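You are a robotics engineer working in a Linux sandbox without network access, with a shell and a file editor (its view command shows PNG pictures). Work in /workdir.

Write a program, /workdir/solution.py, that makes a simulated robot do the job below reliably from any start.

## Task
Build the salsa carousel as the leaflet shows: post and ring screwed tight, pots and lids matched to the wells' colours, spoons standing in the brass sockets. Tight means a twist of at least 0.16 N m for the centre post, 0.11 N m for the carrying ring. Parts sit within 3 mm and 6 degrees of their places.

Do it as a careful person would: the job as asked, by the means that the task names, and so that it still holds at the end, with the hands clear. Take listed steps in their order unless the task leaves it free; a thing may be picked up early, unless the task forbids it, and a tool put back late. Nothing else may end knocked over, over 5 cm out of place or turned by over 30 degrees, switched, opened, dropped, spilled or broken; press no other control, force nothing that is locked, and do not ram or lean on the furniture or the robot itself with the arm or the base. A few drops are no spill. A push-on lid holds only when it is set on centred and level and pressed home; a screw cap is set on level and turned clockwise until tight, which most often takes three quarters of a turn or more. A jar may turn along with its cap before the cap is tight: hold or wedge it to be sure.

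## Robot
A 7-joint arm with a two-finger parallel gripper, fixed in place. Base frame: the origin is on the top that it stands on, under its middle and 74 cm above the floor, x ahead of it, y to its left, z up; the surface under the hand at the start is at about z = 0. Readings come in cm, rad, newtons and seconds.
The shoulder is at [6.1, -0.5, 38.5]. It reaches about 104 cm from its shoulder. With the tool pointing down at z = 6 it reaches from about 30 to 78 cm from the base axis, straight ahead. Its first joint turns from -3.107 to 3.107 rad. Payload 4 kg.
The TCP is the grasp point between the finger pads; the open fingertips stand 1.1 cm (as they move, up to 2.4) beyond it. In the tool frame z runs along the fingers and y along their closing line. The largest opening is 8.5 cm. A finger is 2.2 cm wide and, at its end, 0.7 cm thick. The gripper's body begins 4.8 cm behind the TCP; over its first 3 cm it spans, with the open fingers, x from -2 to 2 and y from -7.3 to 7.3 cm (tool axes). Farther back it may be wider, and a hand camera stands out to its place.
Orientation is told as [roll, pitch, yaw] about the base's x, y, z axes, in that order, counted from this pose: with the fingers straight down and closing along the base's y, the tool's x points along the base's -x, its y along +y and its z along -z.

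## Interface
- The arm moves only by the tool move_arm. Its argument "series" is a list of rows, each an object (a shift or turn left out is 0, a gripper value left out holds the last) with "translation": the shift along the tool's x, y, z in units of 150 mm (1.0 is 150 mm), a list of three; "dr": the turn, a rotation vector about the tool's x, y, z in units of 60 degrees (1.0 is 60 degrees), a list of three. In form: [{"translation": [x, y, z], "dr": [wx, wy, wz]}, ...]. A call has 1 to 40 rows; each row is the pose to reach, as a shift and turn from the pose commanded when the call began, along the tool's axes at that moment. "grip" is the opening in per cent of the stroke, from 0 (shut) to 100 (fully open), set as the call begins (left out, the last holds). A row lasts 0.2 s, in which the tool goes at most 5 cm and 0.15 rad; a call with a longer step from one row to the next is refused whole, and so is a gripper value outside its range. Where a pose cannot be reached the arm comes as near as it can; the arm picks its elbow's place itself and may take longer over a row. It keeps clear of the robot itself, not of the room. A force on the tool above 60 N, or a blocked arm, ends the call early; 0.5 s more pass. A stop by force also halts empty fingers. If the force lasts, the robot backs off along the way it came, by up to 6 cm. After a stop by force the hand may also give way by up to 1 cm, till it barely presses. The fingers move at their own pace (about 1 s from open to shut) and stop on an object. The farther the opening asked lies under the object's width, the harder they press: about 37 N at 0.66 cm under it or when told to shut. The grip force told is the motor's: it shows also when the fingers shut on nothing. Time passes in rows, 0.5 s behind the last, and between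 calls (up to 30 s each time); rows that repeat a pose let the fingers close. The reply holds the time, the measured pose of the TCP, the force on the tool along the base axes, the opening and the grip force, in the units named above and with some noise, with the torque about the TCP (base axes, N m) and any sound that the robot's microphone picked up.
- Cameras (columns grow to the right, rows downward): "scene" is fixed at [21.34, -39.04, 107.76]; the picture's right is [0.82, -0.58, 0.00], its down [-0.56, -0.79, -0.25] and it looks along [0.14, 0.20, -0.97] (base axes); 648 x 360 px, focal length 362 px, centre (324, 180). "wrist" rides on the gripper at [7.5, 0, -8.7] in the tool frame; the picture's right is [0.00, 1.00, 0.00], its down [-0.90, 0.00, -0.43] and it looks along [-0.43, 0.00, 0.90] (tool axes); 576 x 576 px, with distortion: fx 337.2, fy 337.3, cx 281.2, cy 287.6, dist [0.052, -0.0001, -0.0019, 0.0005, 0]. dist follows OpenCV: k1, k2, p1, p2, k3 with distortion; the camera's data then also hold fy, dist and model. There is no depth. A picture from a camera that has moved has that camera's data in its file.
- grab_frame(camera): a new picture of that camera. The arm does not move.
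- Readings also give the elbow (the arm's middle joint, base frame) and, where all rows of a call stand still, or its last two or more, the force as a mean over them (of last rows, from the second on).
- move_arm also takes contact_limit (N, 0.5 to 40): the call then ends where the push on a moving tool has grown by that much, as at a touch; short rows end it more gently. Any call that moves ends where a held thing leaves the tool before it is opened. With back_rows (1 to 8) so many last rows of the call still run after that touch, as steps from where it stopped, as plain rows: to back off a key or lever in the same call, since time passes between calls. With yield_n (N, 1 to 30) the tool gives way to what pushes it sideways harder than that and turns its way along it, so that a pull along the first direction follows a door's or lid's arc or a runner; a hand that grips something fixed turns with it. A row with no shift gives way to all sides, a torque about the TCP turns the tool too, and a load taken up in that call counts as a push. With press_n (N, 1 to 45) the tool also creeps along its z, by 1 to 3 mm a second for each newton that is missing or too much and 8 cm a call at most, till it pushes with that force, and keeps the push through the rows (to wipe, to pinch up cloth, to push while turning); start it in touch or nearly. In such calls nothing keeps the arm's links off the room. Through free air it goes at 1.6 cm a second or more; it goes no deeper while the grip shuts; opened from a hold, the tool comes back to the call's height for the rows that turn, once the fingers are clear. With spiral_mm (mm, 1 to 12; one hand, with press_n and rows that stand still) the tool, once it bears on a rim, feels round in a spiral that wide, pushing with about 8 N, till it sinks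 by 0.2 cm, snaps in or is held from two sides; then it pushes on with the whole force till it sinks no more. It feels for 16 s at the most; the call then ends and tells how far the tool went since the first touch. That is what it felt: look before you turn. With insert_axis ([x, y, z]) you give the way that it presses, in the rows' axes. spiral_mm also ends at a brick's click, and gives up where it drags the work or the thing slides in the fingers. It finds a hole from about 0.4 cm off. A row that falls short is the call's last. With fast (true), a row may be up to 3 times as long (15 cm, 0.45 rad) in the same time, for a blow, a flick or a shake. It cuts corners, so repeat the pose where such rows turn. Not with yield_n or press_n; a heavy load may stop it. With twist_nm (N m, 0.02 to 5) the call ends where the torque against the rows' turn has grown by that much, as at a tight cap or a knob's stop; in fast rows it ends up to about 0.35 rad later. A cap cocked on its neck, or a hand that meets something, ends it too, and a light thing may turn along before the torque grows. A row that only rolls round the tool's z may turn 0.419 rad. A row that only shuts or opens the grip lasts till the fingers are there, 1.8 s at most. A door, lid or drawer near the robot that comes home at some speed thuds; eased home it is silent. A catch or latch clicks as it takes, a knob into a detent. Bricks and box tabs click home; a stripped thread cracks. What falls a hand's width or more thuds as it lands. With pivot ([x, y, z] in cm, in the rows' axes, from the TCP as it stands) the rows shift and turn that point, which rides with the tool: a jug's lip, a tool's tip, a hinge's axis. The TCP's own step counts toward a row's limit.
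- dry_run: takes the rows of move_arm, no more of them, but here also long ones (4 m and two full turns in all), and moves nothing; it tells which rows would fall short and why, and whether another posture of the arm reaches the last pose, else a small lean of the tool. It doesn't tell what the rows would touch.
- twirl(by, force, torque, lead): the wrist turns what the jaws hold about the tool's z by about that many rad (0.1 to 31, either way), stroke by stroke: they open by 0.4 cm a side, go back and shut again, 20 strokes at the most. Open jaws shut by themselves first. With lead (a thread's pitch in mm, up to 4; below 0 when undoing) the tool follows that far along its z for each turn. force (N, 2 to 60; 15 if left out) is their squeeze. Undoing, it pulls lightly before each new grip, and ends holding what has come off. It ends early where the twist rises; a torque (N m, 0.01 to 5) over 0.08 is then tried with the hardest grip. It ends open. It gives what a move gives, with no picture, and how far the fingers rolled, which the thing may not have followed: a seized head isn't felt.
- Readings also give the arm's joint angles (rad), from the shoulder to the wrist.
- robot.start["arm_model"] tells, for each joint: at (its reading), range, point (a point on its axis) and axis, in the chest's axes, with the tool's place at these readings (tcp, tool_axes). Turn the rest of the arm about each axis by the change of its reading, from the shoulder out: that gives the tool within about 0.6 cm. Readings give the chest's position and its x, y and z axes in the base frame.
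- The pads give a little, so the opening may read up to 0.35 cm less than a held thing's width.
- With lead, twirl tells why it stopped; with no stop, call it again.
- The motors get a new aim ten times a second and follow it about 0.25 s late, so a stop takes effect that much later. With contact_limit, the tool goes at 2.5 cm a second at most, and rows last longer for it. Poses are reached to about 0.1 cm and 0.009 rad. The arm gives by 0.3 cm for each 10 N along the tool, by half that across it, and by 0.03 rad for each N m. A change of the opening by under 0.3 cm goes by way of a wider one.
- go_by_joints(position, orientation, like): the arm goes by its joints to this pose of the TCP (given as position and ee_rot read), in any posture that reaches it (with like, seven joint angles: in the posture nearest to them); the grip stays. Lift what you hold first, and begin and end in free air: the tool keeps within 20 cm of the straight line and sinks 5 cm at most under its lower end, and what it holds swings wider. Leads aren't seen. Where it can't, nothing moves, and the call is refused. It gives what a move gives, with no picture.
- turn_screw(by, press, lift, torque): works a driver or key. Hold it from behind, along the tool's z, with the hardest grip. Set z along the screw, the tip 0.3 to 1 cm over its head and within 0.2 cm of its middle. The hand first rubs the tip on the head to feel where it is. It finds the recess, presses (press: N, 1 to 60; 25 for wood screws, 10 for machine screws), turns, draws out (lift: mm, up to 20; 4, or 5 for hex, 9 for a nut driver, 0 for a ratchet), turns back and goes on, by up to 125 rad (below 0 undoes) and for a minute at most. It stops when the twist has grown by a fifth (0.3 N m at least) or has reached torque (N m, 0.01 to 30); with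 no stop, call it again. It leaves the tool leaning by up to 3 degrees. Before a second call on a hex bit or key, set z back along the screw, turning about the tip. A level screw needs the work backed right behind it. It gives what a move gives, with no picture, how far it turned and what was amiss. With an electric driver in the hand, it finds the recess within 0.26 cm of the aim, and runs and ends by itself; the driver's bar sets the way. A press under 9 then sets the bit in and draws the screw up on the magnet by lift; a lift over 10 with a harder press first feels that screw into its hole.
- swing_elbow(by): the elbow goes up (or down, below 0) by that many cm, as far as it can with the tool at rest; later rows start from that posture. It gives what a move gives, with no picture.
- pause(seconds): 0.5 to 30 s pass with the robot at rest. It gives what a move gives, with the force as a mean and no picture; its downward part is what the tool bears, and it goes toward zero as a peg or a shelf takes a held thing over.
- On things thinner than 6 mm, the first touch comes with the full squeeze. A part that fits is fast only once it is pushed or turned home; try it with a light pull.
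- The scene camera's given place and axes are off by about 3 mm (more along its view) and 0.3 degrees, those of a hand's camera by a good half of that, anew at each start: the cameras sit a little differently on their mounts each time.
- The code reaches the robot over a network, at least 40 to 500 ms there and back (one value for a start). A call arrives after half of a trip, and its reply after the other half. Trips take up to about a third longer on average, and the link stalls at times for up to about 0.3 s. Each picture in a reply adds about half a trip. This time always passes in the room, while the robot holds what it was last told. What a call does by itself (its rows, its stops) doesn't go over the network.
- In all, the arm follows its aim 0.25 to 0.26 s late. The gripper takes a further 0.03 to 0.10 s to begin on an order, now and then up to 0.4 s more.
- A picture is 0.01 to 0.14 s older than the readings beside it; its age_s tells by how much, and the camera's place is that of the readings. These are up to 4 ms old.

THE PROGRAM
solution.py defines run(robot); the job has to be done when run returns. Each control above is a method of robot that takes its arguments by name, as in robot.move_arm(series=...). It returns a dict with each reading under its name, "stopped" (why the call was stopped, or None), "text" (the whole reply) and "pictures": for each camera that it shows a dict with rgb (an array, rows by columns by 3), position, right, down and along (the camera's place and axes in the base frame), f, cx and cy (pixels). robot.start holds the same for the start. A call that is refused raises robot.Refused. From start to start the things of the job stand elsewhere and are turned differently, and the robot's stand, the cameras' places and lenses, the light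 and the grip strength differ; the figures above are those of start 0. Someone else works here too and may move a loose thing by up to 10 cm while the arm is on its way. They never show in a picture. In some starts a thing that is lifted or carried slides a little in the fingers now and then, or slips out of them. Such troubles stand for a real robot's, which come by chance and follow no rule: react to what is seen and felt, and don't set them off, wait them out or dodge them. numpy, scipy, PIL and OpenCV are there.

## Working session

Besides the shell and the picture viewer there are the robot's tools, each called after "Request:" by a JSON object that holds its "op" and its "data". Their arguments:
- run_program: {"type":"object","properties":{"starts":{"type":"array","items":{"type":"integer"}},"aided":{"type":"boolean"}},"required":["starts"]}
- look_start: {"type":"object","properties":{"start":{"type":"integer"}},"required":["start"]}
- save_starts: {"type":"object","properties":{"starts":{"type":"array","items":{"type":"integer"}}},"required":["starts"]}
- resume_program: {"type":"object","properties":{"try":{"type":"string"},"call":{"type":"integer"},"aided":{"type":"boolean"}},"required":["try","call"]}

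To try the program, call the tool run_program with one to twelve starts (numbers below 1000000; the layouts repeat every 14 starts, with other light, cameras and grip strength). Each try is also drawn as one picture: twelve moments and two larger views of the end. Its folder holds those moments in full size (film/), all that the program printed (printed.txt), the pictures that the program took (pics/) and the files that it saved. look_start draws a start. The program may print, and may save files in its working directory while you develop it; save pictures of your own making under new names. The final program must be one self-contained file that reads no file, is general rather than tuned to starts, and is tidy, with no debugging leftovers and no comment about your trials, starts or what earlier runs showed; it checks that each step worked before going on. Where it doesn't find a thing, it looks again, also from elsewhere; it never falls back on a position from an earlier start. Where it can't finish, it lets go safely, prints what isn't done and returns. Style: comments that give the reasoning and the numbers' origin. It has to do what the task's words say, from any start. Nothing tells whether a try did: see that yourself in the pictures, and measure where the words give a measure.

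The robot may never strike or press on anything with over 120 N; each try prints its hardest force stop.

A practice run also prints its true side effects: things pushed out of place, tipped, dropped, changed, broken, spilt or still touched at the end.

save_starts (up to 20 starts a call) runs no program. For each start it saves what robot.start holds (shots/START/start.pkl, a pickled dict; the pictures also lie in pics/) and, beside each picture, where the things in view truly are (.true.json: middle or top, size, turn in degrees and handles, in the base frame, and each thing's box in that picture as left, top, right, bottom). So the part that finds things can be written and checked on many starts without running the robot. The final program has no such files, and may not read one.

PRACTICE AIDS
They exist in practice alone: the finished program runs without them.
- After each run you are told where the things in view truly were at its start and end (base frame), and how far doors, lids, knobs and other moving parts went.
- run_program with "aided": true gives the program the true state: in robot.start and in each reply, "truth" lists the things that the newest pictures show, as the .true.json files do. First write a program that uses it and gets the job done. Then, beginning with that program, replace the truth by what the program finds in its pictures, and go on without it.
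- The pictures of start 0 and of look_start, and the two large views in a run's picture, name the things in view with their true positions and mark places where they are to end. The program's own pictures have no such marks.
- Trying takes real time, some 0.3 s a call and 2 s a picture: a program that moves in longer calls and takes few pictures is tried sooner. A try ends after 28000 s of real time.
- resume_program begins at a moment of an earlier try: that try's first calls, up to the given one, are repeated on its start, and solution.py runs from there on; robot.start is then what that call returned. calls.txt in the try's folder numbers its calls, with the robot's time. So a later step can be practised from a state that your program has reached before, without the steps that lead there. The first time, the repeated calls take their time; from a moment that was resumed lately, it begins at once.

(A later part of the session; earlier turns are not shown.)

```bash
cd /workdir; cat src/e_fit.py src/f_parts.py
```

```text
# ---------------------------------------------------------------- fitting shapes to edges

class Trace:
    """The edges that a shape at a pose should show in a view, and the picture's contrast across each of them."""

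    STEP = 0.5   # pixels between samples across an edge
    FAINT = 0.012  # change of log brightness per pixel: about twice what wood grain gives

    def __init__(self, view, bodies, pose, others, span):
        self.view = view
        eye = view.camera.p
        points, ways = edges_of(bodies, pose.inv()(eye))
        keep = np.flatnonzero(view.shows(pose(points)))
        keep = keep[~hidden(pose(points[keep]), eye, [(bodies, pose)] + list(others))]
        self.points, ways = points[keep], ways[keep]
        self.uv = view.project(pose(self.points))
        along = view.project(pose(self.points + 0.05 * ways)) - self.uv
        # An edge that runs along the line of sight is short in the picture and counts for little.
        self.weight = np.minimum(np.linalg.norm(along, axis=1) * 5 / 3.0, 1)
        along = unit(along)
        self.normal = along[:, ::-1] * (1, -1)
        self.offsets = np.arange(-span - 1, span + 1.1, self.STEP)
        if not len(keep):
            self.contrast = np.zeros((0, len(self.offsets)))
            return
        line = self.uv[:, None] + self.offsets[:, None] * self.normal[:, None]
        strip = sum(sample(view.soft, line + t * along[:, None]) for t in (-1.2, 0, 1.2)) / 3
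        self.contrast = np.linalg.norm(np.gradient(strip, self.STEP, axis=1), axis=2) / np.sqrt(3)
        # Taken as a share of the brightness there, an edge is as strong in the shade as in the light.
        self.contrast *= (sample(view.free, line) > 0.99) / (strip.mean((1, 2))[:, None] + 30)

    def shift(self, pose):
        """How many pixels each edge point moves across its edge when the shape takes this pose."""
        return np.sum((self.view.project(pose(self.points)) - self.uv) * self.normal, 1)

    def support(self, shifts):
        """How much edge there is at these shifts; the last axis runs over the points."""
        c = self.contrast
        crest = c - 0.35 * (np.roll(c, 4, 1) + np.roll(c, -4, 1))  # favours sharp edges over shading
        worth = np.clip(crest, 0, None)
        worth = worth / (worth + 2 * self.FAINT) * self.weight[:, None]
        worth[:, [0, -1]] = 0
        index = np.clip(np.rint((shifts - self.offsets[0]) / self.STEP), 0, len(self.offsets) - 1).astype(int)
        return worth[np.arange(len(c)), index].sum(-1)

    def crests(self, within):
        """For each point the sub-pixel place of the best edge within so many pixels, and the trust in it."""
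        c = self.contrast
        peak = np.zeros_like(c)
        peak[:, 1:-1] = c[:, 1:-1] * (c[:, 1:-1] >= c[:, :-2]) * (c[:, 1:-1] > c[:, 2:]) * (c[:, :-2] * c[:, 2:] > 0)
        rank = np.sqrt(peak) * (peak > self.FAINT) * np.clip(1 - (self.offsets / within) ** 2 / 2, 0, None)
        rows, k = np.arange(len(c)), np.clip(rank.argmax(1), 1, c.shape[1] - 2)
        left, top, right = c[rows, k - 1], c[rows, k], c[rows, k + 1]
        place = self.offsets[k] + self.STEP * np.clip((left - right) / (2 * (left + right - 2 * top) - 1e-9), -1, 1)
        return place, (rank[rows, k] > 0) * top / (top + 2 * self.FAINT) * self.weight


def solve(residuals, prior, scales):
    """Robust Gauss-Newton from zero. residuals(x) gives (pixels, trust); prior is the spread expected of x.

    In each round, residuals over that round's scale count for less.
    """
    x = np.zeros(len(prior))
    r, trust = residuals(x)
    jacobian = np.array([(residuals(step)[0] - r) / 1e-4 for step in np.eye(len(x)) * 1e-4]).T
    for scale in scales:
        weight = trust / (1 + ((r + jacobian @ x) / scale) ** 2)
        x = -np.linalg.solve(jacobian.T * weight @ jacobian + np.diag(np.asarray(prior, float) ** -2.0),
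                             jacobian.T * weight @ r)
    return x


def twists(pose, frame, spans):
    """Moves of a part along and about the axes of frame, by spans (x, y, z, then the turns), in its own axes."""
    local = frame.inv() * pose
    moves = np.diag(np.array(spans, float))[np.flatnonzero(spans)]
    return np.c_[(moves[:, :3] + np.cross(moves[:, 3:], local.p)) @ local.R, moves[:, 3:] @ local.R]


Fit = collections.namedtuple('Fit', 'pose support count')


def fit(views, bodies, pose, spans, frame=None, others=()):
    """Moves a shape onto the edges in the views, searching within spans along and about the axes of frame.

    The result tells what share of its visible edges the pictures bear out, and how many points of them are in view.
    """
    free = twists(pose, frame or Pose(pose.p), spans)

    def traces(span):
        made = [Trace(view, bodies, pose, others, span) for view in views]
        return [trace for trace in made if len(trace.points) > 3]

    def slopes(trace):
        return np.array([trace.shift(pose.nudged(1e-3 * twist)) * 1e3 for twist in free])

    # Coarse: score a spread of moves against the contrast profiles, twice, the second time more finely.
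    spread = qmc.Halton(len(free), scramble=False).random(500 * len(free)) * 2 - 1
    spread[0] = 0
    nearest = min(np.linalg.norm(view.camera.p - pose(bodies[0].middle)) for view in views)
    for scale in 1.0, 0.3:
        seen = traces(min(40.0, 3 + scale * 450 / nearest * max(*spans[:3], 4 * max(spans[3:]))))
        if not seen:
            return Fit(pose, 0.0, 0)
        score = sum(trace.support(scale * spread @ slopes(trace)) for trace in seen)
        pose = pose.nudged(scale * spread[np.argmax(score * (1 - 0.03 * scale * np.sum(spread ** 2, 1)))] @ free)
    # Fine: least squares on the nearest crests.
    for within in 2.0, 1.2:
        seen = traces(3)
        if not seen:
            return Fit(pose, 0.0, 0)
        place, trust = map(np.concatenate, zip(*[trace.crests(within) for trace in seen]))

        def residuals(x):
            return np.concatenate([trace.shift(pose.nudged(x @ free)) for trace in seen]) - place, trust

        x = solve(residuals, np.full(len(free), 0.5), [0.6] * 4)
        left = residuals(x)[0]
        pose = pose.nudged(x @ free)
    weight = np.concatenate([trace.weight for trace in seen])
    return Fit(pose, np.average((trust > 0) & (np.abs(left) < 0.9), weights=weight), weight.sum())


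def calibrate(views, things):
    """Corrects the camera's mount, shared by the views, together with the places of the (bodies, pose) things."""
    mount, poses = views[0].mount, [pose for _, pose in things]
    slide = np.eye(6)[[0, 1, 5]]
    for slack in 0.9, 0.25:
        # Each view is first fitted by itself, so that the right edges are matched however far off the mount is.
        seen = []
        for (k, (bodies, _)), view in itertools.product(enumerate(things), views):
            others = things[:k] + things[k + 1:]
            alone = fit([view], bodies, poses[k], (slack, slack, 0, 0, 0, 0), others=others)
            if alone.support > 0.6 and alone.count > 25:
                seen.append((k, Trace(view, bodies, alone.pose, others, 4)))
        if not seen:
            break
        place, trust = map(np.concatenate, zip(*[trace.crests(1.5) for _, trace in seen]))
        before = mount.copy()

        def placed(x):
            mount[:] = before + x[:6]
            return [pose.nudged(step @ slide) for pose, step in zip(poses, x[6:].reshape(-1, 3))]

        def residuals(x):
            moved = placed(x)
            return np.concatenate([trace.shift(moved[k]) for k, trace in seen]) - place, trust

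        prior = [0.2] * 3 + [0.005] * 3 + [0.3, 0.3, 0.02] * len(things)
        poses = placed(solve(residuals, prior, np.geomspace(30, 0.6, 12)))
    return poses

# ---------------------------------------------------------------- the kit

WOOD, DARK, WHITE, BROWN, RED, GREEN, YELLOW, CLAY, OPEN = (1 << k for k in range(9))
COLOURS = {'yellow': YELLOW, 'red': RED, 'green': GREEN}  # the order of the wells, anticlockwise
WELLS = [6.2 * level(k * 2 * PI / 3) for k in range(3)]   # in the turntable's axes, x toward the yellow well
SOCKETS = [7.4 * level((k + 0.5) * 2 * PI / 3) for k in range(3)]
ROUND = 24                                                 # a round part is tried at so many turns
LEANS = (0, -0.1, -0.2, -0.3, 0.15)                        # pitches of the hand that keep it off the post
ANY_TILT = np.linspace(0, PI, 13)
LONG_TILT = np.r_[0, PI / 2 + 0.15 * np.arange(-6, 6)]     # a long thin thing stands, lies or leans low
HOLES = [np.array([x, 0.0, 0.0]) for x in (-6, 0, 6)]     # in the spoon block


def rings(*sizes, count=12):
    return np.vstack([circle(r, z, count) for r, z in sizes])


def row_of(xs, ys, z):
    return np.array([(x, y, z) for x in xs for y in ys], float)


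class Part:
    """A thing of the kit: origin in the middle of its underside, z up. Sizes are in cm, from close-up pictures.

    probes: (paints, points) where the upright part shows one of these paints, or none of them if negative.
    paints: what it may look like from any side.     alike: how many turns about z look the same.
    coat: the points of its surface that have its own colour, if not all do.
    tilts: the tilts at which it may come to rest.    steady: the tilt from which it drops back upright.
    height, girth: where it is gripped from above, across one of the yaws, and how wide it is there.
    waists: heights to grip it at from any side.      depth: from first overlapping its seat till it rests there.
    travel, torque: how far its thread then draws it down, and the twist that the task calls tight.
    """

    def __init__(self, name, bodies, probes, paints, coat=None, alike=ROUND, tilts=(0,), steady=0.0,
                 height=0.0, girth=0.0, yaws=(0,), pitches=(0,), waists=(), depth=0.0, travel=0.0, torque=0.0):
        self.name, self.bodies, self.probes, self.paints, self.alike = name, bodies, probes, paints, alike
        self.tilts, self.steady, self.girth, self.waists, self.depth = tilts, steady, girth, waists, depth
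        self.travel, self.torque = travel, torque
        self.grips = [Pose((0, 0, height), hand_axes(yaw, pitch)) for yaw in yaws for pitch in pitches]
        self.skin = np.vstack([body.skin() for body in bodies if not isinstance(body, Mark)])
        self.coat = self.skin if coat is None else coat
        self.radius = np.hypot(self.skin[:, 0], self.skin[:, 1]).max()
        self.middle = self.skin[:, 2].max() / 2 * UP
        self.size = max(self.radius, self.middle[2])
        self.base = self.offset = None  # what carries it (None: nothing that moves), and its pose on that
        self.last = None                # where it was before it got lost

    @property
    def pose(self):
        if self.base is None or self.offset is None:
            return self.offset
        return self.base.pose and self.base.pose * self.offset

    @property
    def fallen(self):
        """Whether it tilts too far to be gripped from above."""
        return bool(self.waists) and self.pose.tilt > 0.45

    def put(self, pose, base=None):
        self.base, self.offset = base, base.pose.inv() * pose if base else pose

    def lose(self):
        self.last, self.base, self.offset = self.pose or self.last, None, None

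    def rides_on(self, other):
        return isinstance(self.base, Part) and (self.base is other or self.base.rides_on(other))

    def spins(self):
        return [spin(k * 2 * PI / self.alike) for k in range(self.alike)]

    def attitudes(self):
        """The ways it may stand or lie, so closely spaced that its ends move by some 7 mm from one to the next."""
        for tilt in self.tilts:
            ways = np.linspace(0, 2 * PI, int(2 * PI * abs(np.sin(tilt)) * self.size / 0.7) + 1, False)
            turns = (0, PI / 2) if tilt else np.arange(0, 2 * PI / self.alike, 0.7 / self.radius)
            for way, turn in itertools.product(ways, (0,) if self.alike == ROUND else turns):
                yield rot_z(way) @ rot([0, tilt, 0]) @ rot_z(turn)


def make_foot():
    disc = Lathe([(0, 0), (7.8, 0), (7.98, 0.4), (7.98, 1.15), (7.7, 1.35), (0, 1.8)], crease=PI)
    spindle = Lathe([(0, 1.5), (0.6, 1.5), (0.6, 6.53), (0.39, 6.63), (0.39, 7.7), (0.3, 7.8), (0, 7.8)], crease=1)
    probes = [(DARK, rings((4, 1.6), (7.3, 1.4))), (-DARK, rings((9, 0.5), count=24))]
    return Part('foot', [disc, spindle], probes, DARK)


def make_bearing():
    body = Lathe([(0.65, 0), (2.32, 0), (2.37, 0.05), (2.37, 0.95), (2.32, 1), (0.65, 1)], crease=1)
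    probes = [(YELLOW, rings((1.2, 1), (1.9, 1))), (-YELLOW, rings((3, 0.5))), (-YELLOW, rings((0.15, 1), count=4))]
    return Part('bearing ring', [body], probes, YELLOW, tilts=ANY_TILT[:7], steady=1.0,
                height=2.4, girth=4.7, waists=(0.5,), depth=6.0)


def make_turntable():
    bodies = [Lathe([(0.65, 0), (9.7, 0), (9.81, 0.15), (9.81, 1.38), (9.7, 1.48), (0.65, 1.48)], crease=1.2),
              Lathe([(0.63, 1.2), (1.77, 1.2), (1.77, 3.61), (0.63, 3.61)])]
    bodies += [Mark(r, 1.48, well) for well in WELLS for r in (3.2, 2.51)]
    bodies += [Lathe([(0.56, 1.2), (0.89, 1.2), (0.89, 3.86), (0.56, 3.86)], socket) for socket in SOCKETS]
    probes = [(BROWN, rings((1.2, 3.6), (9.4, 1.4))), (-BROWN, rings((11, 0.7), count=18))]
    probes += [(paint, rings((2.8, 1.5), (1.2, 1.2), count=6) + well) for paint, well in zip(COLOURS.values(), WELLS)]
    return Part('turntable', bodies, probes, BROWN | RED | GREEN | YELLOW, alike=1, tilts=np.arange(12) * 0.07,
                height=4.2, girth=3.5, yaws=np.arange(24) * PI / 12, depth=5.0)


def make_post():
    wood = Lathe([(0, 0), (1.48, 0), (1.5, 1.69), (1.08, 2.42), (1.08, 3.63), (1.39, 5.1), (1.4, 7.62), (1.09, 8.57),
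                  (0, 8.57)])
    stud = Lathe([(0, 8.3), (0.29, 8.3), (0.29, 9.42), (0.22, 9.54), (0, 9.54)], crease=PI)
    probes = [(WHITE, rings((0.08, 9.3), count=3)), (WOOD, rings((0.9, 8), (0.9, 5), (1, 1), count=6)),
              (WOOD, rings((2.5, 0)))]
    return Part('centre post', [wood, stud], probes, WOOD, tilts=LONG_TILT, steady=0.12,
                height=7.2, girth=2.8, waists=(6.3, 4.0, 1.0), depth=0.8, travel=0.5, torque=0.16)


def make_ring():
    base = Lathe([(0, 0), (1.08, 0), (1.08, 1.23), (0.35, 1.8), (0, 1.8)])
    on_edge = rot([PI / 2, 0, 0])  # the loop stands in the part's xz plane
    loop = Lathe(circle(0.29, 0, 12)[:, :2] + (1.68, 0), (0, 0, 3.36), on_edge)
    probes = [(YELLOW, rings((0.5, 1.2), count=6)), (YELLOW, circle(1.68, 0, 12) @ on_edge.T + 3.36 * UP),
              (WOOD, rings((2.0, 0), (2.8, 0)))]
    return Part('carrying ring', [base, loop], probes, YELLOW, alike=2, tilts=ANY_TILT[:10], steady=0.25,
                height=4.2, girth=0.6, waists=(3.36, 0.7), depth=0.65, travel=0.4, torque=0.11)


def make_pot(colour):
    body = Lathe([(0, 0), (2.28, 0), (2.28, 0.65), (2.9, 1.9), (3.0, 2.5), (2.93, 4.4), (2.99, 5.26), (2.64, 5.26),
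                  (2.64, 2.8), (1.8, 0.8), (0, 0.8)], crease=1.7)
    paint = COLOURS[colour]
    probes = [(CLAY, rings((1, 5.2), (2.1, 5.2), count=8)), (-CLAY, rings((3.4, 5.2))),
              (paint, rings((2.87, 5.2), count=24))]
    band = [Mark(2.99, 3.29), Mark(2.96, 4.07)]
    glaze = rings((1.4, 0), (2.28, 0.4), (2.6, 1.3), (2.97, 2.3), (2.98, 2.9), (2.95, 4.7), count=24)
    return Part(colour + ' pot', [body, Mark(2.64, 5.26)] + band, probes, paint | CLAY, glaze,
                tilts=ANY_TILT, steady=0.4, height=4.6, girth=5.9, pitches=LEANS, waists=(3.2,), depth=0.7)


def make_lid(colour):
    body = Lathe([(0, 0), (2.4, 0), (2.4, 0.69), (2.98, 0.69), (2.98, 0.99), (0.7, 1.76), (0.65, 2.2), (0.88, 2.37),
                  (0.88, 3.26), (0.7, 3.42), (0, 3.42)], crease=1.4)
    paint = COLOURS[colour]
    probes = [(paint, rings((1.6, 1.5), (2.6, 1.1))), (WOOD, rings((3.8, 0.6))),
              (paint, rings((0.2, 1.7), (0.3, 3.2), count=4))]
    return Part(colour + ' lid', [body], probes, paint, tilts=ANY_TILT, steady=0.9,
                height=4.2, girth=1.75, pitches=LEANS, waists=(0.85, 2.8), depth=0.7)


def make_block():
    bodies = [Box((-8, -1.8, 0), (8, 1.8, 3))] + [Mark(0.55, 3, hole) for hole in HOLES]
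    along = np.linspace(-7.3, 7.3, 9)
    probes = [(BROWN, row_of(along, (-1.2, 1.2), 3)), (WOOD, row_of(along, (-3.8, 3.8), 1)),
              (WOOD, row_of((-10, 10), (-1.5, 0, 1.5), 1))]
    return Part('spoon block', bodies, probes, BROWN, alike=2)


def make_spoon(number):
    """The bowl is hollow toward the part's x."""
    handle = Lathe([(0, 0), (0.5, 0), (0.5, 7.58), (0, 7.58)])
    bowl = Lathe([(0, -0.77), (0.56, -0.77), (1.14, -0.5), (1.4, 0), (0, 0)], (0.385, 0, 9.46),
                 [(0, 0, 1), (1, 0, 0), (0, 1.27, 0)], crease=1)
    return Part('spoon %d' % number, [handle, bowl], [], WOOD, alike=1, tilts=LONG_TILT, steady=0.1,
                height=10.9, girth=0.8, yaws=(PI / 2, -PI / 2), pitches=(0, -0.25, 0.25),
                waists=(6.0, 4.5, 3.0, 9.5, 1.2), depth=2.45)


def make_leaflet():
    """An A3 page on a stand; the origin is in the middle of its foot and it leans back toward y by 27 degrees."""
    along = np.linspace(-20.3, 20.3, 15)
    margins = np.vstack([row_of((-20.6, 20.6), (0.51 * z,), z) for z in (2, 4, 6, 8)])
    page = Part('leaflet', [Box((-21, 0, 0), (21, 19.3, 0.5))],
                [(WHITE, row_of(along, (0.25,), 0.5)), (WOOD, row_of(along, (-1.2,), 0)), (WHITE, margins),
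                 (-WHITE, row_of((-22.5, 22.5), (0, 0.5, 1), 0.3))], WHITE, alike=1)
    page.skin[:, 2] = np.minimum(page.skin[:, 1] / 0.47 + 1, 27)
    return page
```

```bash
cd /workdir; cat src/g_detect.py src/h_arm.py
```

```text
# ---------------------------------------------------------------- finding things by their colours

def tints(view):
    """Red and blue against green, and brightness, all as logarithms."""
    log = np.log(view.soft + 4)
    return log[..., 0] - log[..., 1], log[..., 2] - log[..., 1], log[..., 1]


def table_tint(views):
    """The commonest warm tint in views of the table: the reference that takes out the light's colour cast."""
    u, v = np.concatenate([np.array(tints(view)[:2])[:, view.free > 0][:, ::7] for view in views], 1)
    counts, us, vs = np.histogram2d(u, v, (np.arange(0.04, 0.4, 0.01), np.arange(-0.6, -0.1, 0.01)))
    i, j = np.unravel_index(cv2.GaussianBlur(counts, (0, 0), 1.5).argmax(), counts.shape)
    return us[i] + 0.005, vs[j] + 0.005


def paint_map(view, table):
    """For each pixel the paints that it may be. The bounds lie midway between the kit's colours and the table's."""
    u, v, light = tints(view)
    u, v = u - table[0], v - table[1]
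    bare = (np.abs(u) < 0.05) & (np.abs(v) < 0.07) & (view.free > 0)
    light = light - (np.percentile(light[bare], 60) if bare.sum() > 500 else np.log(160))
    grey = (u < -0.05) & (u > -0.28) & (v > 0.13)
    paints = (WOOD * ((np.abs(u) < 0.09) & (v > -0.24) & (v < 0.12) & (light > -0.55))
              + DARK * (grey & (light < -0.45)) + WHITE * (grey & (light > -0.55))
              + BROWN * ((u > 0) & (u < 0.28) & (v > -0.2) & (v < 0.22) & (light < -0.38))
              + RED * ((u > 0.22) & (v > -0.05) & (light > -1.3)) + GREEN * (u < -0.25)
              + YELLOW * ((v < -0.26) & (u > -0.1) & (u < 0.27) & (light > -0.8))
              + CLAY * ((u > 0.25) & (v < 0.08) & (light < -0.75)))
    return np.uint16((paints + OPEN) * (view.free > 0))


def paints_at(view, places, points):
    return view.paints.take(view.pixels(places, points))


def likeness(views, probes, places, axes):
    """How well the colours suit a part at each of the places: the geometric mean of its probes' shares of hits."""
    result = np.ones(len(places))
    for paint, points in probes:
        alive = np.flatnonzero(result > 0)
        hits, seen = np.zeros(len(alive)), np.zeros(len(alive))
        for view in views:
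            paints = paints_at(view, places[alive], points @ axes.T)
            seen += (paints > 0).sum(1)
            hits += ((paints > 0) & ((paints & abs(paint) > 0) == (paint > 0))).sum(1)
        # One view can be fooled by what lies behind, so hits count fully only if a second one has some too.
        share = hits / np.maximum(seen, min(1.5, 0.8 * len(views)) * len(points))
        result[alive] *= np.where(share > 0.12, share, 0)
    return result ** (1 / len(probes))


def candidates(views, part, places, most=6):
    """The best upright poses of a part at the places, by colour alone."""
    paint, points = part.probes[0]
    middle = points[np.argsort(np.hypot(points[:, 0], points[:, 1]))[:3]] * (0.5, 0.5, 1)
    places = places[np.any([paints_at(view, places, middle) & paint for view in views], (0, 2))]
    count = 1 if part.alike == ROUND else int(2 * PI * max(part.radius, 3) / part.alike / 0.9)
    turns = [rot_z(k * 2 * PI / part.alike / count) for k in range(count)]
    scores = np.array([likeness(views, part.probes, places, axes) for axes in turns])
    found, best = [], scores.max(0)
    while len(found) < most and best.size and best.max() > max([0.4] + [0.7 * score for score, _ in found]):
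        k = best.argmax()
        found.append((best[k], Pose(places[k], turns[scores[:, k].argmax()])))
        best[np.linalg.norm(places - places[k], axis=1) < max(2, part.radius)] = 0
    return found


# ---------------------------------------------------------------- finding a thing however it lies

WAYS = 8  # directions of edges that are told apart


def edge_maps(view, known):
    """For each direction, how clear an edge runs near each pixel. The known (bodies, pose) things' are left out."""
    dx, dy = (cv2.Sobel(view.soft, -1, *order, scale=1 / 8) / (view.soft.mean(2, keepdims=True) + 30)
              for order in ((1, 0), (0, 1)))
    xx, xy, yy = (dx * dx).mean(2), (dx * dy).mean(2), (dy * dy).mean(2)
    clear = view.free / (xx + yy + (2.5 * Trace.FAINT) ** 2)
    for k, (bodies, pose) in enumerate(known):
        for u, v in np.int32(Trace(view, bodies, pose, known[:k] + known[k + 1:], 0).uv + 0.5):
            cv2.circle(clear, (int(u), int(v)), 2, 0, -1)
    maps = []
    for angle in np.arange(WAYS) * 2 * PI / WAYS:
        along = np.clip(((yy - xx) * np.cos(angle) - 2 * xy * np.sin(angle)) * clear, 0, None) ** 2
        maps.append(cv2.GaussianBlur(cv2.dilate(np.float32(along), np.ones((5, 5), np.uint8)), (0, 0), 1.5))
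    return np.array(maps)


def thinned(points, count):
    return points[np.linspace(0, len(points) - 1, min(count, len(points))).astype(int)]


def paint_share(views, part, middles, axes):
    """How much of the part would show its own paints, with its middle at each of the places."""
    points = 0.8 * (thinned(part.skin, 14) - part.middle) @ axes.T
    paints = np.array([paints_at(view, middles, points) for view in views])
    return np.sum(paints & part.paints > 0, (0, 2)) / np.maximum(np.sum(paints > 0, (0, 2)), 20)


def coat_share(views, part, pose, others):
    """How much of what the views would show of the part's coat has its colour. All pots are clay inside."""
    coat, hits = pose(thinned(part.coat, 200)), [0]
    for view in views:
        seen = coat[view.shows(coat) & ~hidden(coat, view.camera.p, [(part.bodies, pose)] + others)]
        hits.extend(paints_at(view, seen, np.zeros((1, 3)))[:, 0] & (part.paints & ~CLAY) > 0)
    return np.mean(hits)


def outline_share(views, maps, part, middles, axes):
    """How much of the part's outline the pictures would show, with its middle at each of the places."""
    total, seen, whole, centre = 0, 0, 0, middles.mean(0)
    for view, edge_map in zip(views, maps):
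        eye = (view.camera.p - centre) @ axes + part.middle
        points, ways = (thinned(array, 70) for array in edges_of(part.bodies, eye))
        keep = ~hidden(points, eye, [(part.bodies, Pose())])
        points, ways = (points[keep] - part.middle) @ axes.T, ways[keep] @ axes.T
        runs = view.project(centre + points + 0.1 * ways) - view.project(centre + points)
        way = np.rint(heading(runs.T) * WAYS / PI).astype(int) % WAYS
        pixels = view.pixels(middles, points)
        total = total + edge_map.take(pixels + np.int32(way * view.free.size)).sum(1)
        seen, whole = seen + view.free.take(pixels).sum(1), whole + len(points)
    return total / np.maximum(seen, 0.6 * whole)


def rummage(views, part, known, resting):
    """Tries the part at every attitude and at every place that resting(axes) gives for its middle."""
    maps, rough = [edge_maps(view, known) for view in views], []
    for axes in part.attitudes():
        middles = resting(axes)
        share = paint_share(views, part, middles, axes)
        middles, share = middles[share > 0.35], np.minimum(share[share > 0.35], 0.7)
        if len(middles):
            score = outline_share(views, maps, part, middles, axes) * share
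            rough += [(score[k], Pose(middles[k], axes) * Pose(-part.middle)) for k in np.argsort(-score)[:4]]
    picks = []
    for _, pose in sorted(rough, key=lambda option: -option[0])[:400]:
        apart = [np.linalg.norm(pose(part.skin[::40]) - other(part.skin[::40]), axis=1).mean() for other in picks]
        if min(apart, default=9) > 1.0 and len(picks) < 20:
            picks.append(pose)
    return picks


def overlap(part, pose, things):
    """How much of the part's core would lie inside the (bodies, pose) things."""
    core = pose(part.middle + 0.8 * (thinned(part.skin, 60) - part.middle))
    return np.mean(np.any([body.holds(place.inv()(core)) for bodies, place in things for body in bodies], 0))


def fit_freely(views, part, pose, others):
    """Fits a part that may have shifted or tilted any way by a few mm."""
    tilt = 0.5 / part.size
    turn = 0 if part.alike == ROUND else min(0.8 / part.radius, 0.3)
    return fit(views, part.bodies, pose, (0.4, 0.4, 0.5, tilt, tilt, turn), pose * Pose(part.middle), others)


def fit_any_turn(views, part, pose, others):
    """Fits a part that may have turned about its own axis. Colours tell apart what looks alike in outline."""
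    count, options = max(8, int(2 * PI * part.radius / 1.7)), []
    for k in range(count // part.alike):
        turned = pose * spin(k * 2 * PI / count)
        found = fit(views, part.bodies, turned, (0.4, 0.4, 0, 0, 0, PI / count), turned, others)
        hits = [np.mean(paints_at(view, found.pose.p[None], points @ found.pose.R.T) & paint > 0)
                for view in views for paint, points in part.probes if paint > 0]
        options.append((found.support + sum(hits) / max(len(hits), 1), found))
    return best(options)[1]


# ---------------------------------------------------------------- the arm

# From the arm's model: its first axis, the shoulder, the links' lengths, and the wrist in the tool's axes.
BASE_AXIS, SHOULDER = np.array([6.0, 0.0, 0.0]), np.array([6.1, -0.5, 38.5])
UPPER_ARM, FOREARM, WRIST = 42.08, 31.44, np.array([0.0, 0.0, -30.95])
STROKE = 8.5


class Trouble(Exception):
    """Something has not worked; the text says what."""


class Missing(Trouble):
    """A thing has been looked for in vain all over the table."""


def bearing(point):
    return heading(point - BASE_AXIS)


def backed(tool, distance):
    return tool * Pose(-distance * UP)


def wrist_angles(pose):
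    """The tool's lean and its twist, both counted from the bearing of the TCP. The last joint is at twist - pi."""
    axes = rot_z(-bearing(pose.p)) @ pose.R
    lean = swing(-UP, axes[:, 2])
    return lean, heading((rot(-lean) @ axes @ TOOL_DOWN)[:, 0]) % (2 * PI)


def ease(pose):
    """How far from its limits the arm is at this pose, in cm or sixths of a rad; below 0 it should not go there.

    The elbow's range keeps the wrist 25.2 to 72.8 cm from the shoulder. The wrist's joints end at 3.05, 2.04 and
    3.05 rad and need some to spare, since the elbow's swivel adds to them.
    """
    reach = pose(WRIST) - SHOULDER
    span, twist = np.linalg.norm(reach), wrist_angles(pose)[1]
    spare = [twist - 0.5, 2 * PI - 0.5 - twist]
    if pose.tilt < PI - 0.42:
        # A hand that leans far can bend the wrist to its end, or flip it over: work out its joints, elbow up.
        inner = np.arccos(np.clip((span ** 2 + FOREARM ** 2 - UPPER_ARM ** 2) / (2 * span * FOREARM), -1, 1))
        axes = (rot_z(heading(reach)) @ rot([0, np.arccos(reach[2] / span) + inner, 0])).T @ pose.R
        roll, bend, last = heading(axes[:, 2]), np.arccos(np.clip(axes[2, 2], -1, 1)), heading(axes[2])
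        spare += [2.0 - abs(roll), bend - 0.3, 1.9 - bend, 2.6 - abs(last)]
    return min(span - 25.7, 72 - span, 6 * min(spare))


def lengths(path, step, turn):
    """The way gone at each pose of a path, counted in steps of so many cm or turns of so many rad."""
    return np.cumsum([0] + [max(a.distance(b) / step, a.angle(b) / turn, 1e-6) for a, b in zip(path, path[1:])])


def legs(path, step):
    """Cuts a path into the rows of calls that start and end gently and turn by less than half a turn each."""
    gone = lengths(path, step, 0.14)
    calls = int(gone[-1] / 20) + 1
    t = np.linspace(0, 1, int(1.25 * gone[-1] / calls) + 2)[1:]
    for call in range(calls):
        places = np.interp((call + (t + t * t * (3 - 2 * t)) / 2) * gone[-1] / calls, gone, range(len(path)))
        before = np.minimum(places.astype(int), len(path) - 2)
        yield [path[k].toward(path[k + 1], place - k) for k, place in zip(before, places)]


class Arm:
    """Keeps track of the commanded pose (aim), from which the rows count, and of the measured one (pose)."""

    def __init__(self, robot):
        self.robot = robot
        self.load, self.load_width = None, 0.0  # the part in the fingers
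        self.mount = np.zeros(6)
        self.read(robot.start)
        self.aim = self.pose
        self.camera = self.pose.inv() * camera_of(robot.start['pictures']['wrist'])

    def read(self, reply):
        self.reply, self.width, self.joints = reply, reply['gripper_width'], reply['joint angles']
        self.pose = Pose(reply['position'], Rotation.from_euler('xyz', reply['ee_rot']).as_matrix() @ TOOL_DOWN)

    def call(self, control, **arguments):
        try:
            self.read(getattr(self.robot, control)(**arguments))
        except self.robot.Refused as refusal:
            raise Trouble('the robot refused a move: %s' % refusal) from refusal

    def look(self):
        picture = self.robot.grab_frame(camera='wrist')['pictures']['wrist']
        self.pose = camera_of(picture) * self.camera.inv()
        return View(picture, self.pose, self.width, self.mount)

    def rows(self, poses, touching=False, **options):
        """One call through the poses; tells whether it ran to its end."""
        start, steps = self.aim, [self.aim.inv() * pose for pose in poses]
        series = [{'translation': (step.p / 15).tolist(), 'dr': (rotvec(step.R) * 3 / PI).tolist()} for step in steps]
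        self.call('move_arm', series=series, **options)
        self.aim, stop = poses[-1], self.reply['stopped'] or ''
        miss = self.pose.p - self.aim.p
        short = 'out of reach' in self.reply['text'] or np.linalg.norm(miss) > 0.8 or self.pose.angle(self.aim) > 0.1
        if "row's line" in stop:
            way = unit(self.aim.p - start.p)
            self.aim = self.aim + way * (miss @ way)
        elif stop or short:
            self.aim = self.pose
        elif 'press_n' in options:
            self.aim = self.aim + self.aim.R[:, 2] * (miss @ self.aim.R[:, 2])
        elif not touching:
            # In free air the arm scatters about its aim, so a part of each miss is the book-keeping's own error.
            self.aim = self.aim.toward(self.pose, 0.3)
        self.check_load()
        return not (stop or short)

    def check_load(self):
        if self.load and self.width < self.load_width - 0.25:
            self.call('pause', seconds=1.0)  # empty fingers take that long to meet
            self.load_width = self.width
            if self.width < 0.15:
                self.load.lose()
                self.load = None
                raise Trouble('it slipped out of the fingers')

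    def line(self, goal, step=3.0, **options):
        return all(self.rows(leg, **options) for leg in legs([self.aim, goal], step))

    def shift(self, way, **options):
        return self.line(self.aim + way, **options)

    def rise_to(self, height):
        if self.aim.p[2] < height - 0.1:
            self.shift((height - self.aim.p[2]) * UP)

    def settle(self, goal):
        """Goes to goal, and once more if the arm's scatter has left it over 0.6 mm off."""
        for _ in range(2):
            if self.pose.distance(goal) > 0.06 or self.pose.angle(goal) > 0.008:
                self.line(goal)

    def arc(self, goal):
        """A path from the aim to goal round the base, turning the wrist the way that avoids its last joint's end."""
        ends = []
        for pose in self.aim, goal:
            lean, twist = wrist_angles(pose)
            ends.append(np.r_[np.linalg.norm(flat(pose.p - BASE_AXIS)), bearing(pose.p), pose.p[2], twist, lean])
        ends[0][3] += 2 * PI * np.round((self.joints[6] + PI - ends[0][3]) / (2 * PI))
        return [Pose(BASE_AXIS + r * level(angle) + z * UP, rot_z(angle) @ rot(lean) @ hand_axes(twist))
                for r, angle, z, twist, *lean in np.linspace(*ends, 50)]

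    def follow(self, path):
        for leg in legs([self.aim] + path, 3.5 if self.load else 4.2):
            if not self.rows(leg) and (self.pose.distance(leg[-1]) > 1.5 or self.pose.angle(leg[-1]) > 0.2):
                raise Trouble('the arm did not get through')

    def raise_elbow(self):
        """The elbow drifts sideways as the hand turns, and that uses up the wrist's range."""
        axis = unit(self.pose(WRIST) - SHOULDER)
        out = np.cross(axis, np.cross(self.reply['elbow'] - SHOULDER, axis))
        sag = np.linalg.norm(out) * np.hypot(*axis[:2]) - out[2]
        if sag > 2.5:
            self.call('swing_elbow', by=float(sag))

    def untangle(self):
        """Brings a wrist that has flipped over back to the usual posture, high over everything on the table."""
        if abs(self.joints[4]) > 2.2 or self.joints[5] < -0.3:
            self.rise_to(40)
            angle = float(bearing(self.aim.p))
            self.call('go_by_joints', position=(BASE_AXIS + 45 * level(angle) + 40 * UP).tolist(),
                      orientation=[0, 0, wrap(angle + PI)], like=[angle, 0.5, 0, 1.5, 0, 1.1, 0])
            self.aim = self.pose

    def grip(self, width):
        self.rows([self.aim], touching=True, grip=float(np.clip(100 * width / STROKE, 0, 100)))

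    def twist(self, readings):
        """The torque about the vertical, as a mean: single readings scatter by 0.025 N m."""
        torques = [self.reply['wrist_torque'][2]]
        while len(torques) < readings:
            self.call('pause', seconds=0.5)
            torques.append(self.reply['wrist_torque'][2])
        return np.mean(torques)


# ---------------------------------------------------------------- the room

PLATE = Box((-8.8, -12.8, 6), (12.5, 22.2, 9.7))  # the robot's mounting plate, which overhangs the table
MAST = np.array([-2.0, 17.0, 0.0])                # a mast stands on it here


class Room:
    """The height of everything known, on a grid, widened by each of several gaps."""

    CELL, CORNER, SHAPE = 0.25, np.array([-40.0, -90.0]), (560, 720)
    GAPS = (0.25, 0.5, 0.75, 1.0, 1.5, 2.0)

    def __init__(self, parts):
        points = np.vstack([PLATE.skin()] + [circle(r, 60) + MAST for r in np.arange(0.2, 6, MESH)]
                           + [part.pose(part.skin) for part in parts if part.pose])
        top = np.zeros(self.SHAPE, np.float32)
        np.maximum.at(top, self.cells(points), points[:, 2])
        self.tops = {gap: cv2.dilate(top, self.disc(gap)) for gap in self.GAPS}
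        self.narrowed = cv2.erode(self.tops[0.25], self.disc(0.5))

    def disc(self, radius):
        return cv2.getStructuringElement(cv2.MORPH_ELLIPSE, (2 * int(radius / self.CELL) + 1,) * 2)

    def cells(self, points):
        index = np.clip((points[..., :2] - self.CORNER) / self.CELL, 0, np.array(self.SHAPE) - 1).astype(int)
        return index[..., 0], index[..., 1]

    def rise(self, points, gap=2.0):
        """How far the points have to rise to clear everything within gap of them."""
        return np.max(self.tops[gap][self.cells(points)] - points[..., 2], -1)

    def gap(self, points):
        """The sideways room round the points, which they also keep on their way down; below 0, how deep they hit."""
        result = min(-self.rise(points, 0.25), 0)
        for gap in self.GAPS:
            if self.rise(points, gap) > -0.1:
                break
            result = gap
        return result

    def resting(self, part, places, axes):
        """Where the part's middle is if it rests at the places: on the table, or on top of what stands there."""
        points = (part.skin - part.middle) @ axes.T
        points = np.vstack([points[points[:, 2].argmin()], thinned(points[points[:, 2] < 0.2], 40)])
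        table, under = -points[0, 2], self.cells(places[:, None] + points)
        middles, lower = [(places + table * UP)[self.narrowed[self.cells(places)] == 0]], table
        for ground in self.narrowed, self.tops[0.25]:  # close beside a thing, or on its very rim
            heights = np.max(ground[under] - points[:, 2], 1)
            middles.append((places + np.outer(heights, UP))[(heights > lower + 0.4) & (heights < table + 12)])
            lower = heights
        return np.vstack(middles)
```

```bash
cd /workdir; cat src/j_world.py
```

```text
# ---------------------------------------------------------------- keeping track of the things

def grid(centre, span, step):
    """Places on the table round centre, as far as the arm can work there."""
    ticks = np.arange(-span, span + 0.1, step)
    places = np.stack(np.meshgrid(centre[0] + ticks, centre[1] + ticks, [0.0]), -1).reshape(-1, 3)
    out = np.linalg.norm(places - BASE_AXIS, axis=1)
    return places[(out > 18) & (out < 85) & (np.linalg.norm(places - flat(centre), axis=1) < span)]


class World:
    """Where everything is, as last seen, and how to move the hand among it."""

    def __init__(self, robot):
        self.arm = Arm(robot)
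        scene = camera_of(robot.start['pictures']['scene'])
        self.ahead = bearing(scene.p - scene.R[:, 2] * scene.p[2] / scene.R[2, 2])  # where the scene camera aims
        self.tint = None   # the table's, in this light
        self.bench = None  # an outline within which there surely is table
        self.leaflet, self.foot, self.block = make_leaflet(), make_foot(), make_block()
        self.bearing, self.turntable, self.post, self.ring = make_bearing(), make_turntable(), make_post(), make_ring()
        self.pots = [make_pot(colour) for colour in COLOURS]
        self.lids = [make_lid(colour) for colour in COLOURS]
        self.spoons = [make_spoon(k + 1) for k in range(3)]
        self.small = [*self.pots, *self.lids, self.bearing, self.ring, self.post]
        # From large to small: what is found rules out its own patch of the table for the rest.
        self.laid_out = [self.foot, self.turntable, self.block, *self.small]
        self.kit = self.laid_out + self.spoons

    # Moving

    def room(self, *without):
        return Room([part for part in [self.leaflet] + self.kit if part not in without and part is not self.arm.load])

    def hand(self, width=None):
        return hand_skin(round(min(self.arm.width if width is None else width, STROKE), 1))

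    def overhang(self, point):
        """How far the point is outside the bench; below 0, how far inside."""
        return -cv2.pointPolygonTest(self.bench, (float(point[0]), float(point[1])), True)

    def raised(self, room, path):
        """The path, raised where it comes near something. A held part is kept low, so that it can't fall far."""
        hand, load, heights = self.hand(), self.arm.load, []
        gone = lengths([Pose(flat(pose.p), pose.R) for pose in path], 1, 1 / 8)
        for pose, way in zip(path, gone):
            gap = 1.0 if min(way, gone[-1] - way) < 4 else 2.0  # the arm is slow and exact near the ends
            points = pose(hand)
            # A held part may slide 3 cm. An empty hand passes over the 12 cm spoons, wherever they have been put.
            rise = room.rise(pose(load.offset(load.skin[::3])), gap) + 3 if load else 12.5 - points[:, 2].min()
            heights.append(pose.p[2] + max(rise, room.rise(points, gap) + 1.5, 0))
        # Up 2 cm early and down 2 cm late, on ramps.
        heights = np.max(heights - np.maximum(np.abs(np.subtract.outer(gone, gone)) - 2, 0), 1)
        return [Pose(flat(pose.p) + z * UP, pose.R) for pose, z in zip(path, heights)]

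    def route(self, goal):
        """The way to goal; with a load, the one that keeps it lowest and over the table."""
        room, arc = self.room(), self.arm.arc(goal)
        if not self.arm.load:
            return self.raised(room, arc)
        side, options = np.cross(UP, unit(flat(goal.p - arc[0].p))), []
        for bulge, late in [(0, 1)] + list(itertools.product((6, -6, 12, -12, 18, -18), (1, 2))):
            swerve = bulge * np.sin(PI * np.linspace(0, 1, len(arc)) ** late)
            path = self.raised(room, [pose + out * side for pose, out in zip(arc, swerve)])
            heights = [pose.p[2] for pose in path]
            strain = max(0, *(-ease(pose) for pose in path[2:-2:2]))
            risk = max(0, *(self.overhang(pose.p) - 3 for pose in path))
            options.append((-max(heights) - np.mean(heights) - 0.15 * abs(bulge) - 30 * strain - 2 * risk, path))
        return best(options)[1]

    def go(self, goal):
        """Takes the hand to goal: straight up, over or round what is in the way, and straight down."""
        arm = self.arm
        if np.linalg.norm(flat(goal.p - arm.aim.p)) > 0.4 or arm.aim.angle(goal) > 0.08:
            if not arm.load:
                arm.untangle()
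            path = self.route(goal)
            arm.rise_to(path[0].p[2])
            if not arm.load:
                arm.raise_elbow()
            arm.follow(path)
        if arm.aim.distance(goal) > 0.3 or arm.aim.angle(goal) > 0.02:
            arm.follow([goal])

    def viewpoint(self, point, height, twist):
        """A pose from which the camera sees point, with the wrist as near that twist as may be."""
        room, options = self.room(), []
        height += self.arm.load.offset.p[2] if self.arm.load else 0
        for turn, pitch, higher in itertools.product(np.arange(0.8, 5.5, 0.2), (0, 0.2, 0.4), (0, 6, 12)):
            # The camera looks 0.44 rad toward the fingers; the point is put a little to their free side.
            axes = hand_axes(bearing(point) + turn, pitch)
            sight = axes @ np.array([-np.sin(0.3), 0, np.cos(0.3)])
            eye = point + sight * (height + higher + 8.7 - point[2]) / sight[2]
            pose = Pose(eye - axes @ self.arm.camera.p, axes)
            if ease(pose) > 0.5 and room.rise(pose(self.hand())) < -1.5:
                options.append((-abs(turn - twist) - pitch - 0.2 * higher, pose))
        return best(options)[1] if options else self.lookout(bearing(point))

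    def lookout(self, angle):
        """From here, leaning by 0.35 rad, the camera looks nearly straight down and sees the arm's whole reach."""
        return Pose(BASE_AXIS + 42 * level(angle) + 34 * UP, hand_axes(angle + PI, 0.35))

    # Seeing

    def look(self, pose=None):
        if pose:
            self.go(pose)
        view = self.arm.look()
        view.paints = paint_map(view, self.tint or table_tint([view]))
        return view

    def look_round(self, point, height=24):
        twists = (1.0, 2.4, 3.9, 5.3) if self.arm.joints[6] < 0 else (5.3, 3.9, 2.4, 1.0)
        return [self.look(self.viewpoint(point, height, twist)) for twist in twists]

    def others(self, part):
        return [(other.bodies, other.pose) for other in self.kit if other.pose and other is not part]

    def fit_resting(self, views, part, pose):
        """Fits a part that may have slid or turned a little on what it rests on."""
        turn = min(0.8 / part.size, 0.3) if part.alike != ROUND or pose.tilt > 0.1 else 0
        return fit(views, part.bodies, pose, (0.6, 0.6, 0, 0, 0, turn), Pose(pose(part.middle)), self.others(part))

    def mounted(self):
        return self.turntable.base is self.foot

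    def shift_to(self, part, pose):
        """Notes a new pose. The foot is out of sight under the mounted turntable, so it goes by that."""
        if part is self.turntable and self.mounted():
            self.foot.put(upright(*pose.p[:2]))
        part.put(pose, part.base)

    def confirm(self, part, views):
        """Measures a part anew, or what it is seated on. What isn't where it was counts as lost."""
        if part.rides_on(self.foot) or part is self.foot:
            measured = [self.turntable if self.mounted() else self.foot]
        else:
            measured = [part.base or part]
        for thing in measured + [part] * (part in self.spoons and part.base is not None):
            found = self.fit_resting(views, thing, thing.pose)
            if found.count < 12:
                continue
            # A spoon's hollow may face any way, and the turntable spins freely.
            if thing in self.spoons and not thing.fallen or thing is self.turntable and found.support < 0.75:
                found = fit_any_turn(views, thing, thing.pose, self.others(thing))
            if found.support < 0.45:
                (self.foot if thing is self.turntable and self.mounted() else thing).lose()
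                raise Trouble('the %s is not where it was' % thing.name)
            self.shift_to(thing, found.pose)

    # Finding

    def free_places(self, part):
        """A grid of the places where the part could stand: not in another, nor behind the leaflet."""
        places = grid(BASE_AXIS, 85, 0.25 if part.radius < 2.2 else 0.5 if part.radius < 12 else 0.7)
        for other in [self.leaflet] + self.laid_out:
            if other.pose:
                local = other.pose.inv()(places)[:, :2]
                if other in (self.leaflet, self.block):
                    inside = np.all((local > other.skin.min(0)[:2] - 0.5) & (local < other.skin.max(0)[:2] + 0.5), 1)
                else:
                    inside = np.linalg.norm(local, axis=1) < other.radius
                places = places[~inside]
        return places

    def find(self, part, views):
        """Searches the views, by its colours, for a part that stands on the table."""
        options = []
        for score, pose in candidates(views, part, self.free_places(part)):
            found = Fit(pose, 1, 0) if part is self.leaflet else self.fit_resting(views, part, pose)
            if found.support > 0.5 and score > (0.85 if part is self.leaflet else 0.5):
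                options.append((score * found.support, found.pose))
        if options:
            part.put(best(options)[1])
        return bool(options)

    def calibrate(self, views, parts):
        for part, pose in zip(parts, calibrate(views, [(part.bodies, part.pose) for part in parts])):
            part.put(pose)

    def survey(self):
        """Finds the kit, sweeping outward from where the scene camera aims, and calibrates the wrist camera on it."""
        self.arm.rise_to(36)  # over the leaflet, the tallest thing here
        self.arm.grip(STROKE)
        first = [self.ahead + turn for turn in (-0.3, 0.1, 0.5, 0.9)]
        first = first if bearing(self.arm.aim.p) < self.ahead + 0.3 else first[::-1]
        further = [self.ahead + turn for turn in (1.3, 1.7, -0.7, -1.1, -1.5, -1.9)]
        views, close = [self.look(self.lookout(angle)) for angle in first], []
        self.tint = table_tint(views)
        for angle in [angle for angle in further if abs(angle) < 1.8] + first:
            if all([part.pose or self.find(part, views) for part in (self.leaflet, self.foot)]):
                if not close:
                    # Seen from all round and from near and far, the foot tells how the camera really sits.
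                    close = [self.look(self.viewpoint(self.foot.pose.p + 2 * UP, height, twist))
                             for height, twist in ((26, 0.9), (15, PI), (22, 5.3))]
                    self.calibrate(views + close, [self.foot])
                if all([part.pose or self.find(part, views + close) for part in self.laid_out]):
                    break
            views.append(self.look(self.lookout(angle)))
        if not close:
            raise Trouble('the leaflet or the foot is not to be seen')
        found = [part for part in self.laid_out if part.pose]
        self.calibrate(views + close, found)
        # The table's edges aren't looked for, but there is table between the robot and the things that stand on it.
        self.bench = cv2.convexHull(np.float32(np.vstack([[0, 0]] + [part.pose(part.skin)[:, :2] for part in found])))
        for spoon, hole in zip(self.spoons, HOLES):
            spoon.base, spoon.offset = self.block, upright(*hole[:2], 0.6, PI / 2)

    def search(self, part, views, centre, span, guesses, floor):
        """How well the views show the part, standing or lying, anywhere round centre; and its pose there."""
        room, known, places = self.room(), self.others(part), grid(centre, span, 0.35 if span < 20 else 0.5)
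        picks = rummage(views, part, known, lambda axes: room.resting(part, places, axes) + floor * UP)
        fits = [fit_freely(views, part, pose, known) for pose in picks + guesses]
        fits = [found for found in fits if found.count > 30 and overlap(part, found.pose, known) < 0.25]
        if not fits:
            return 0.0, None

        def worth(found):
            # With shade and glare, a part need not show its colour all over.
            return found.support * min(coat_share(views, part, found.pose, known) / 0.6, 1)

        found = max(fits, key=worth)
        if part.alike != ROUND:
            found = fit_freely(views, part, fit_any_turn(views, part, found.pose, known).pose, known)
        if found.pose.tilt < 0.08 and abs(found.pose.p[2] - floor) < 0.3:
            found = self.fit_resting(views, part, upright(*found.pose.p[:2], floor, found.pose.yaw))
        return worth(found), found.pose

    def leads(self, part, last, guesses, floor):
        """Where to look closely for a part: where it was last, then at what wider and wider views suggest."""
        if last:
            yield last
            yield self.search(part, self.look_round(flat(last.p), 38), last.p, 30, guesses, floor)[1]
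        views = [self.look(self.lookout(self.ahead + turn)) for turn in np.arange(-1.1, 1.4, 0.3)
                 if abs(self.ahead + turn) < 1.9]
        yield self.search(part, views, BASE_AXIS, 85, guesses, floor)[1]

    def locate(self, part, guesses):
        """Finds a part that has been moved or has fallen. The foot is found by the turntable once that covers it."""
        sought = self.turntable if part is self.foot and self.mounted() else part
        floor = sought.offset.p[2] if sought is not part else 0.0
        for lead in filter(None, self.leads(sought, part.last, guesses, floor)):
            worth, pose = self.search(sought, self.look_round(flat(lead.p)), lead.p, 14, guesses + [lead], floor)
            if worth > 0.6:
                if part is self.block and part.last and pose.angle(part.last) > PI / 2:
                    pose = pose * spin(PI)  # its ends look alike, but its holes aren't all still full
                return self.shift_to(sought, pose)
        raise Missing('the %s is not to be seen' % part.name)
```

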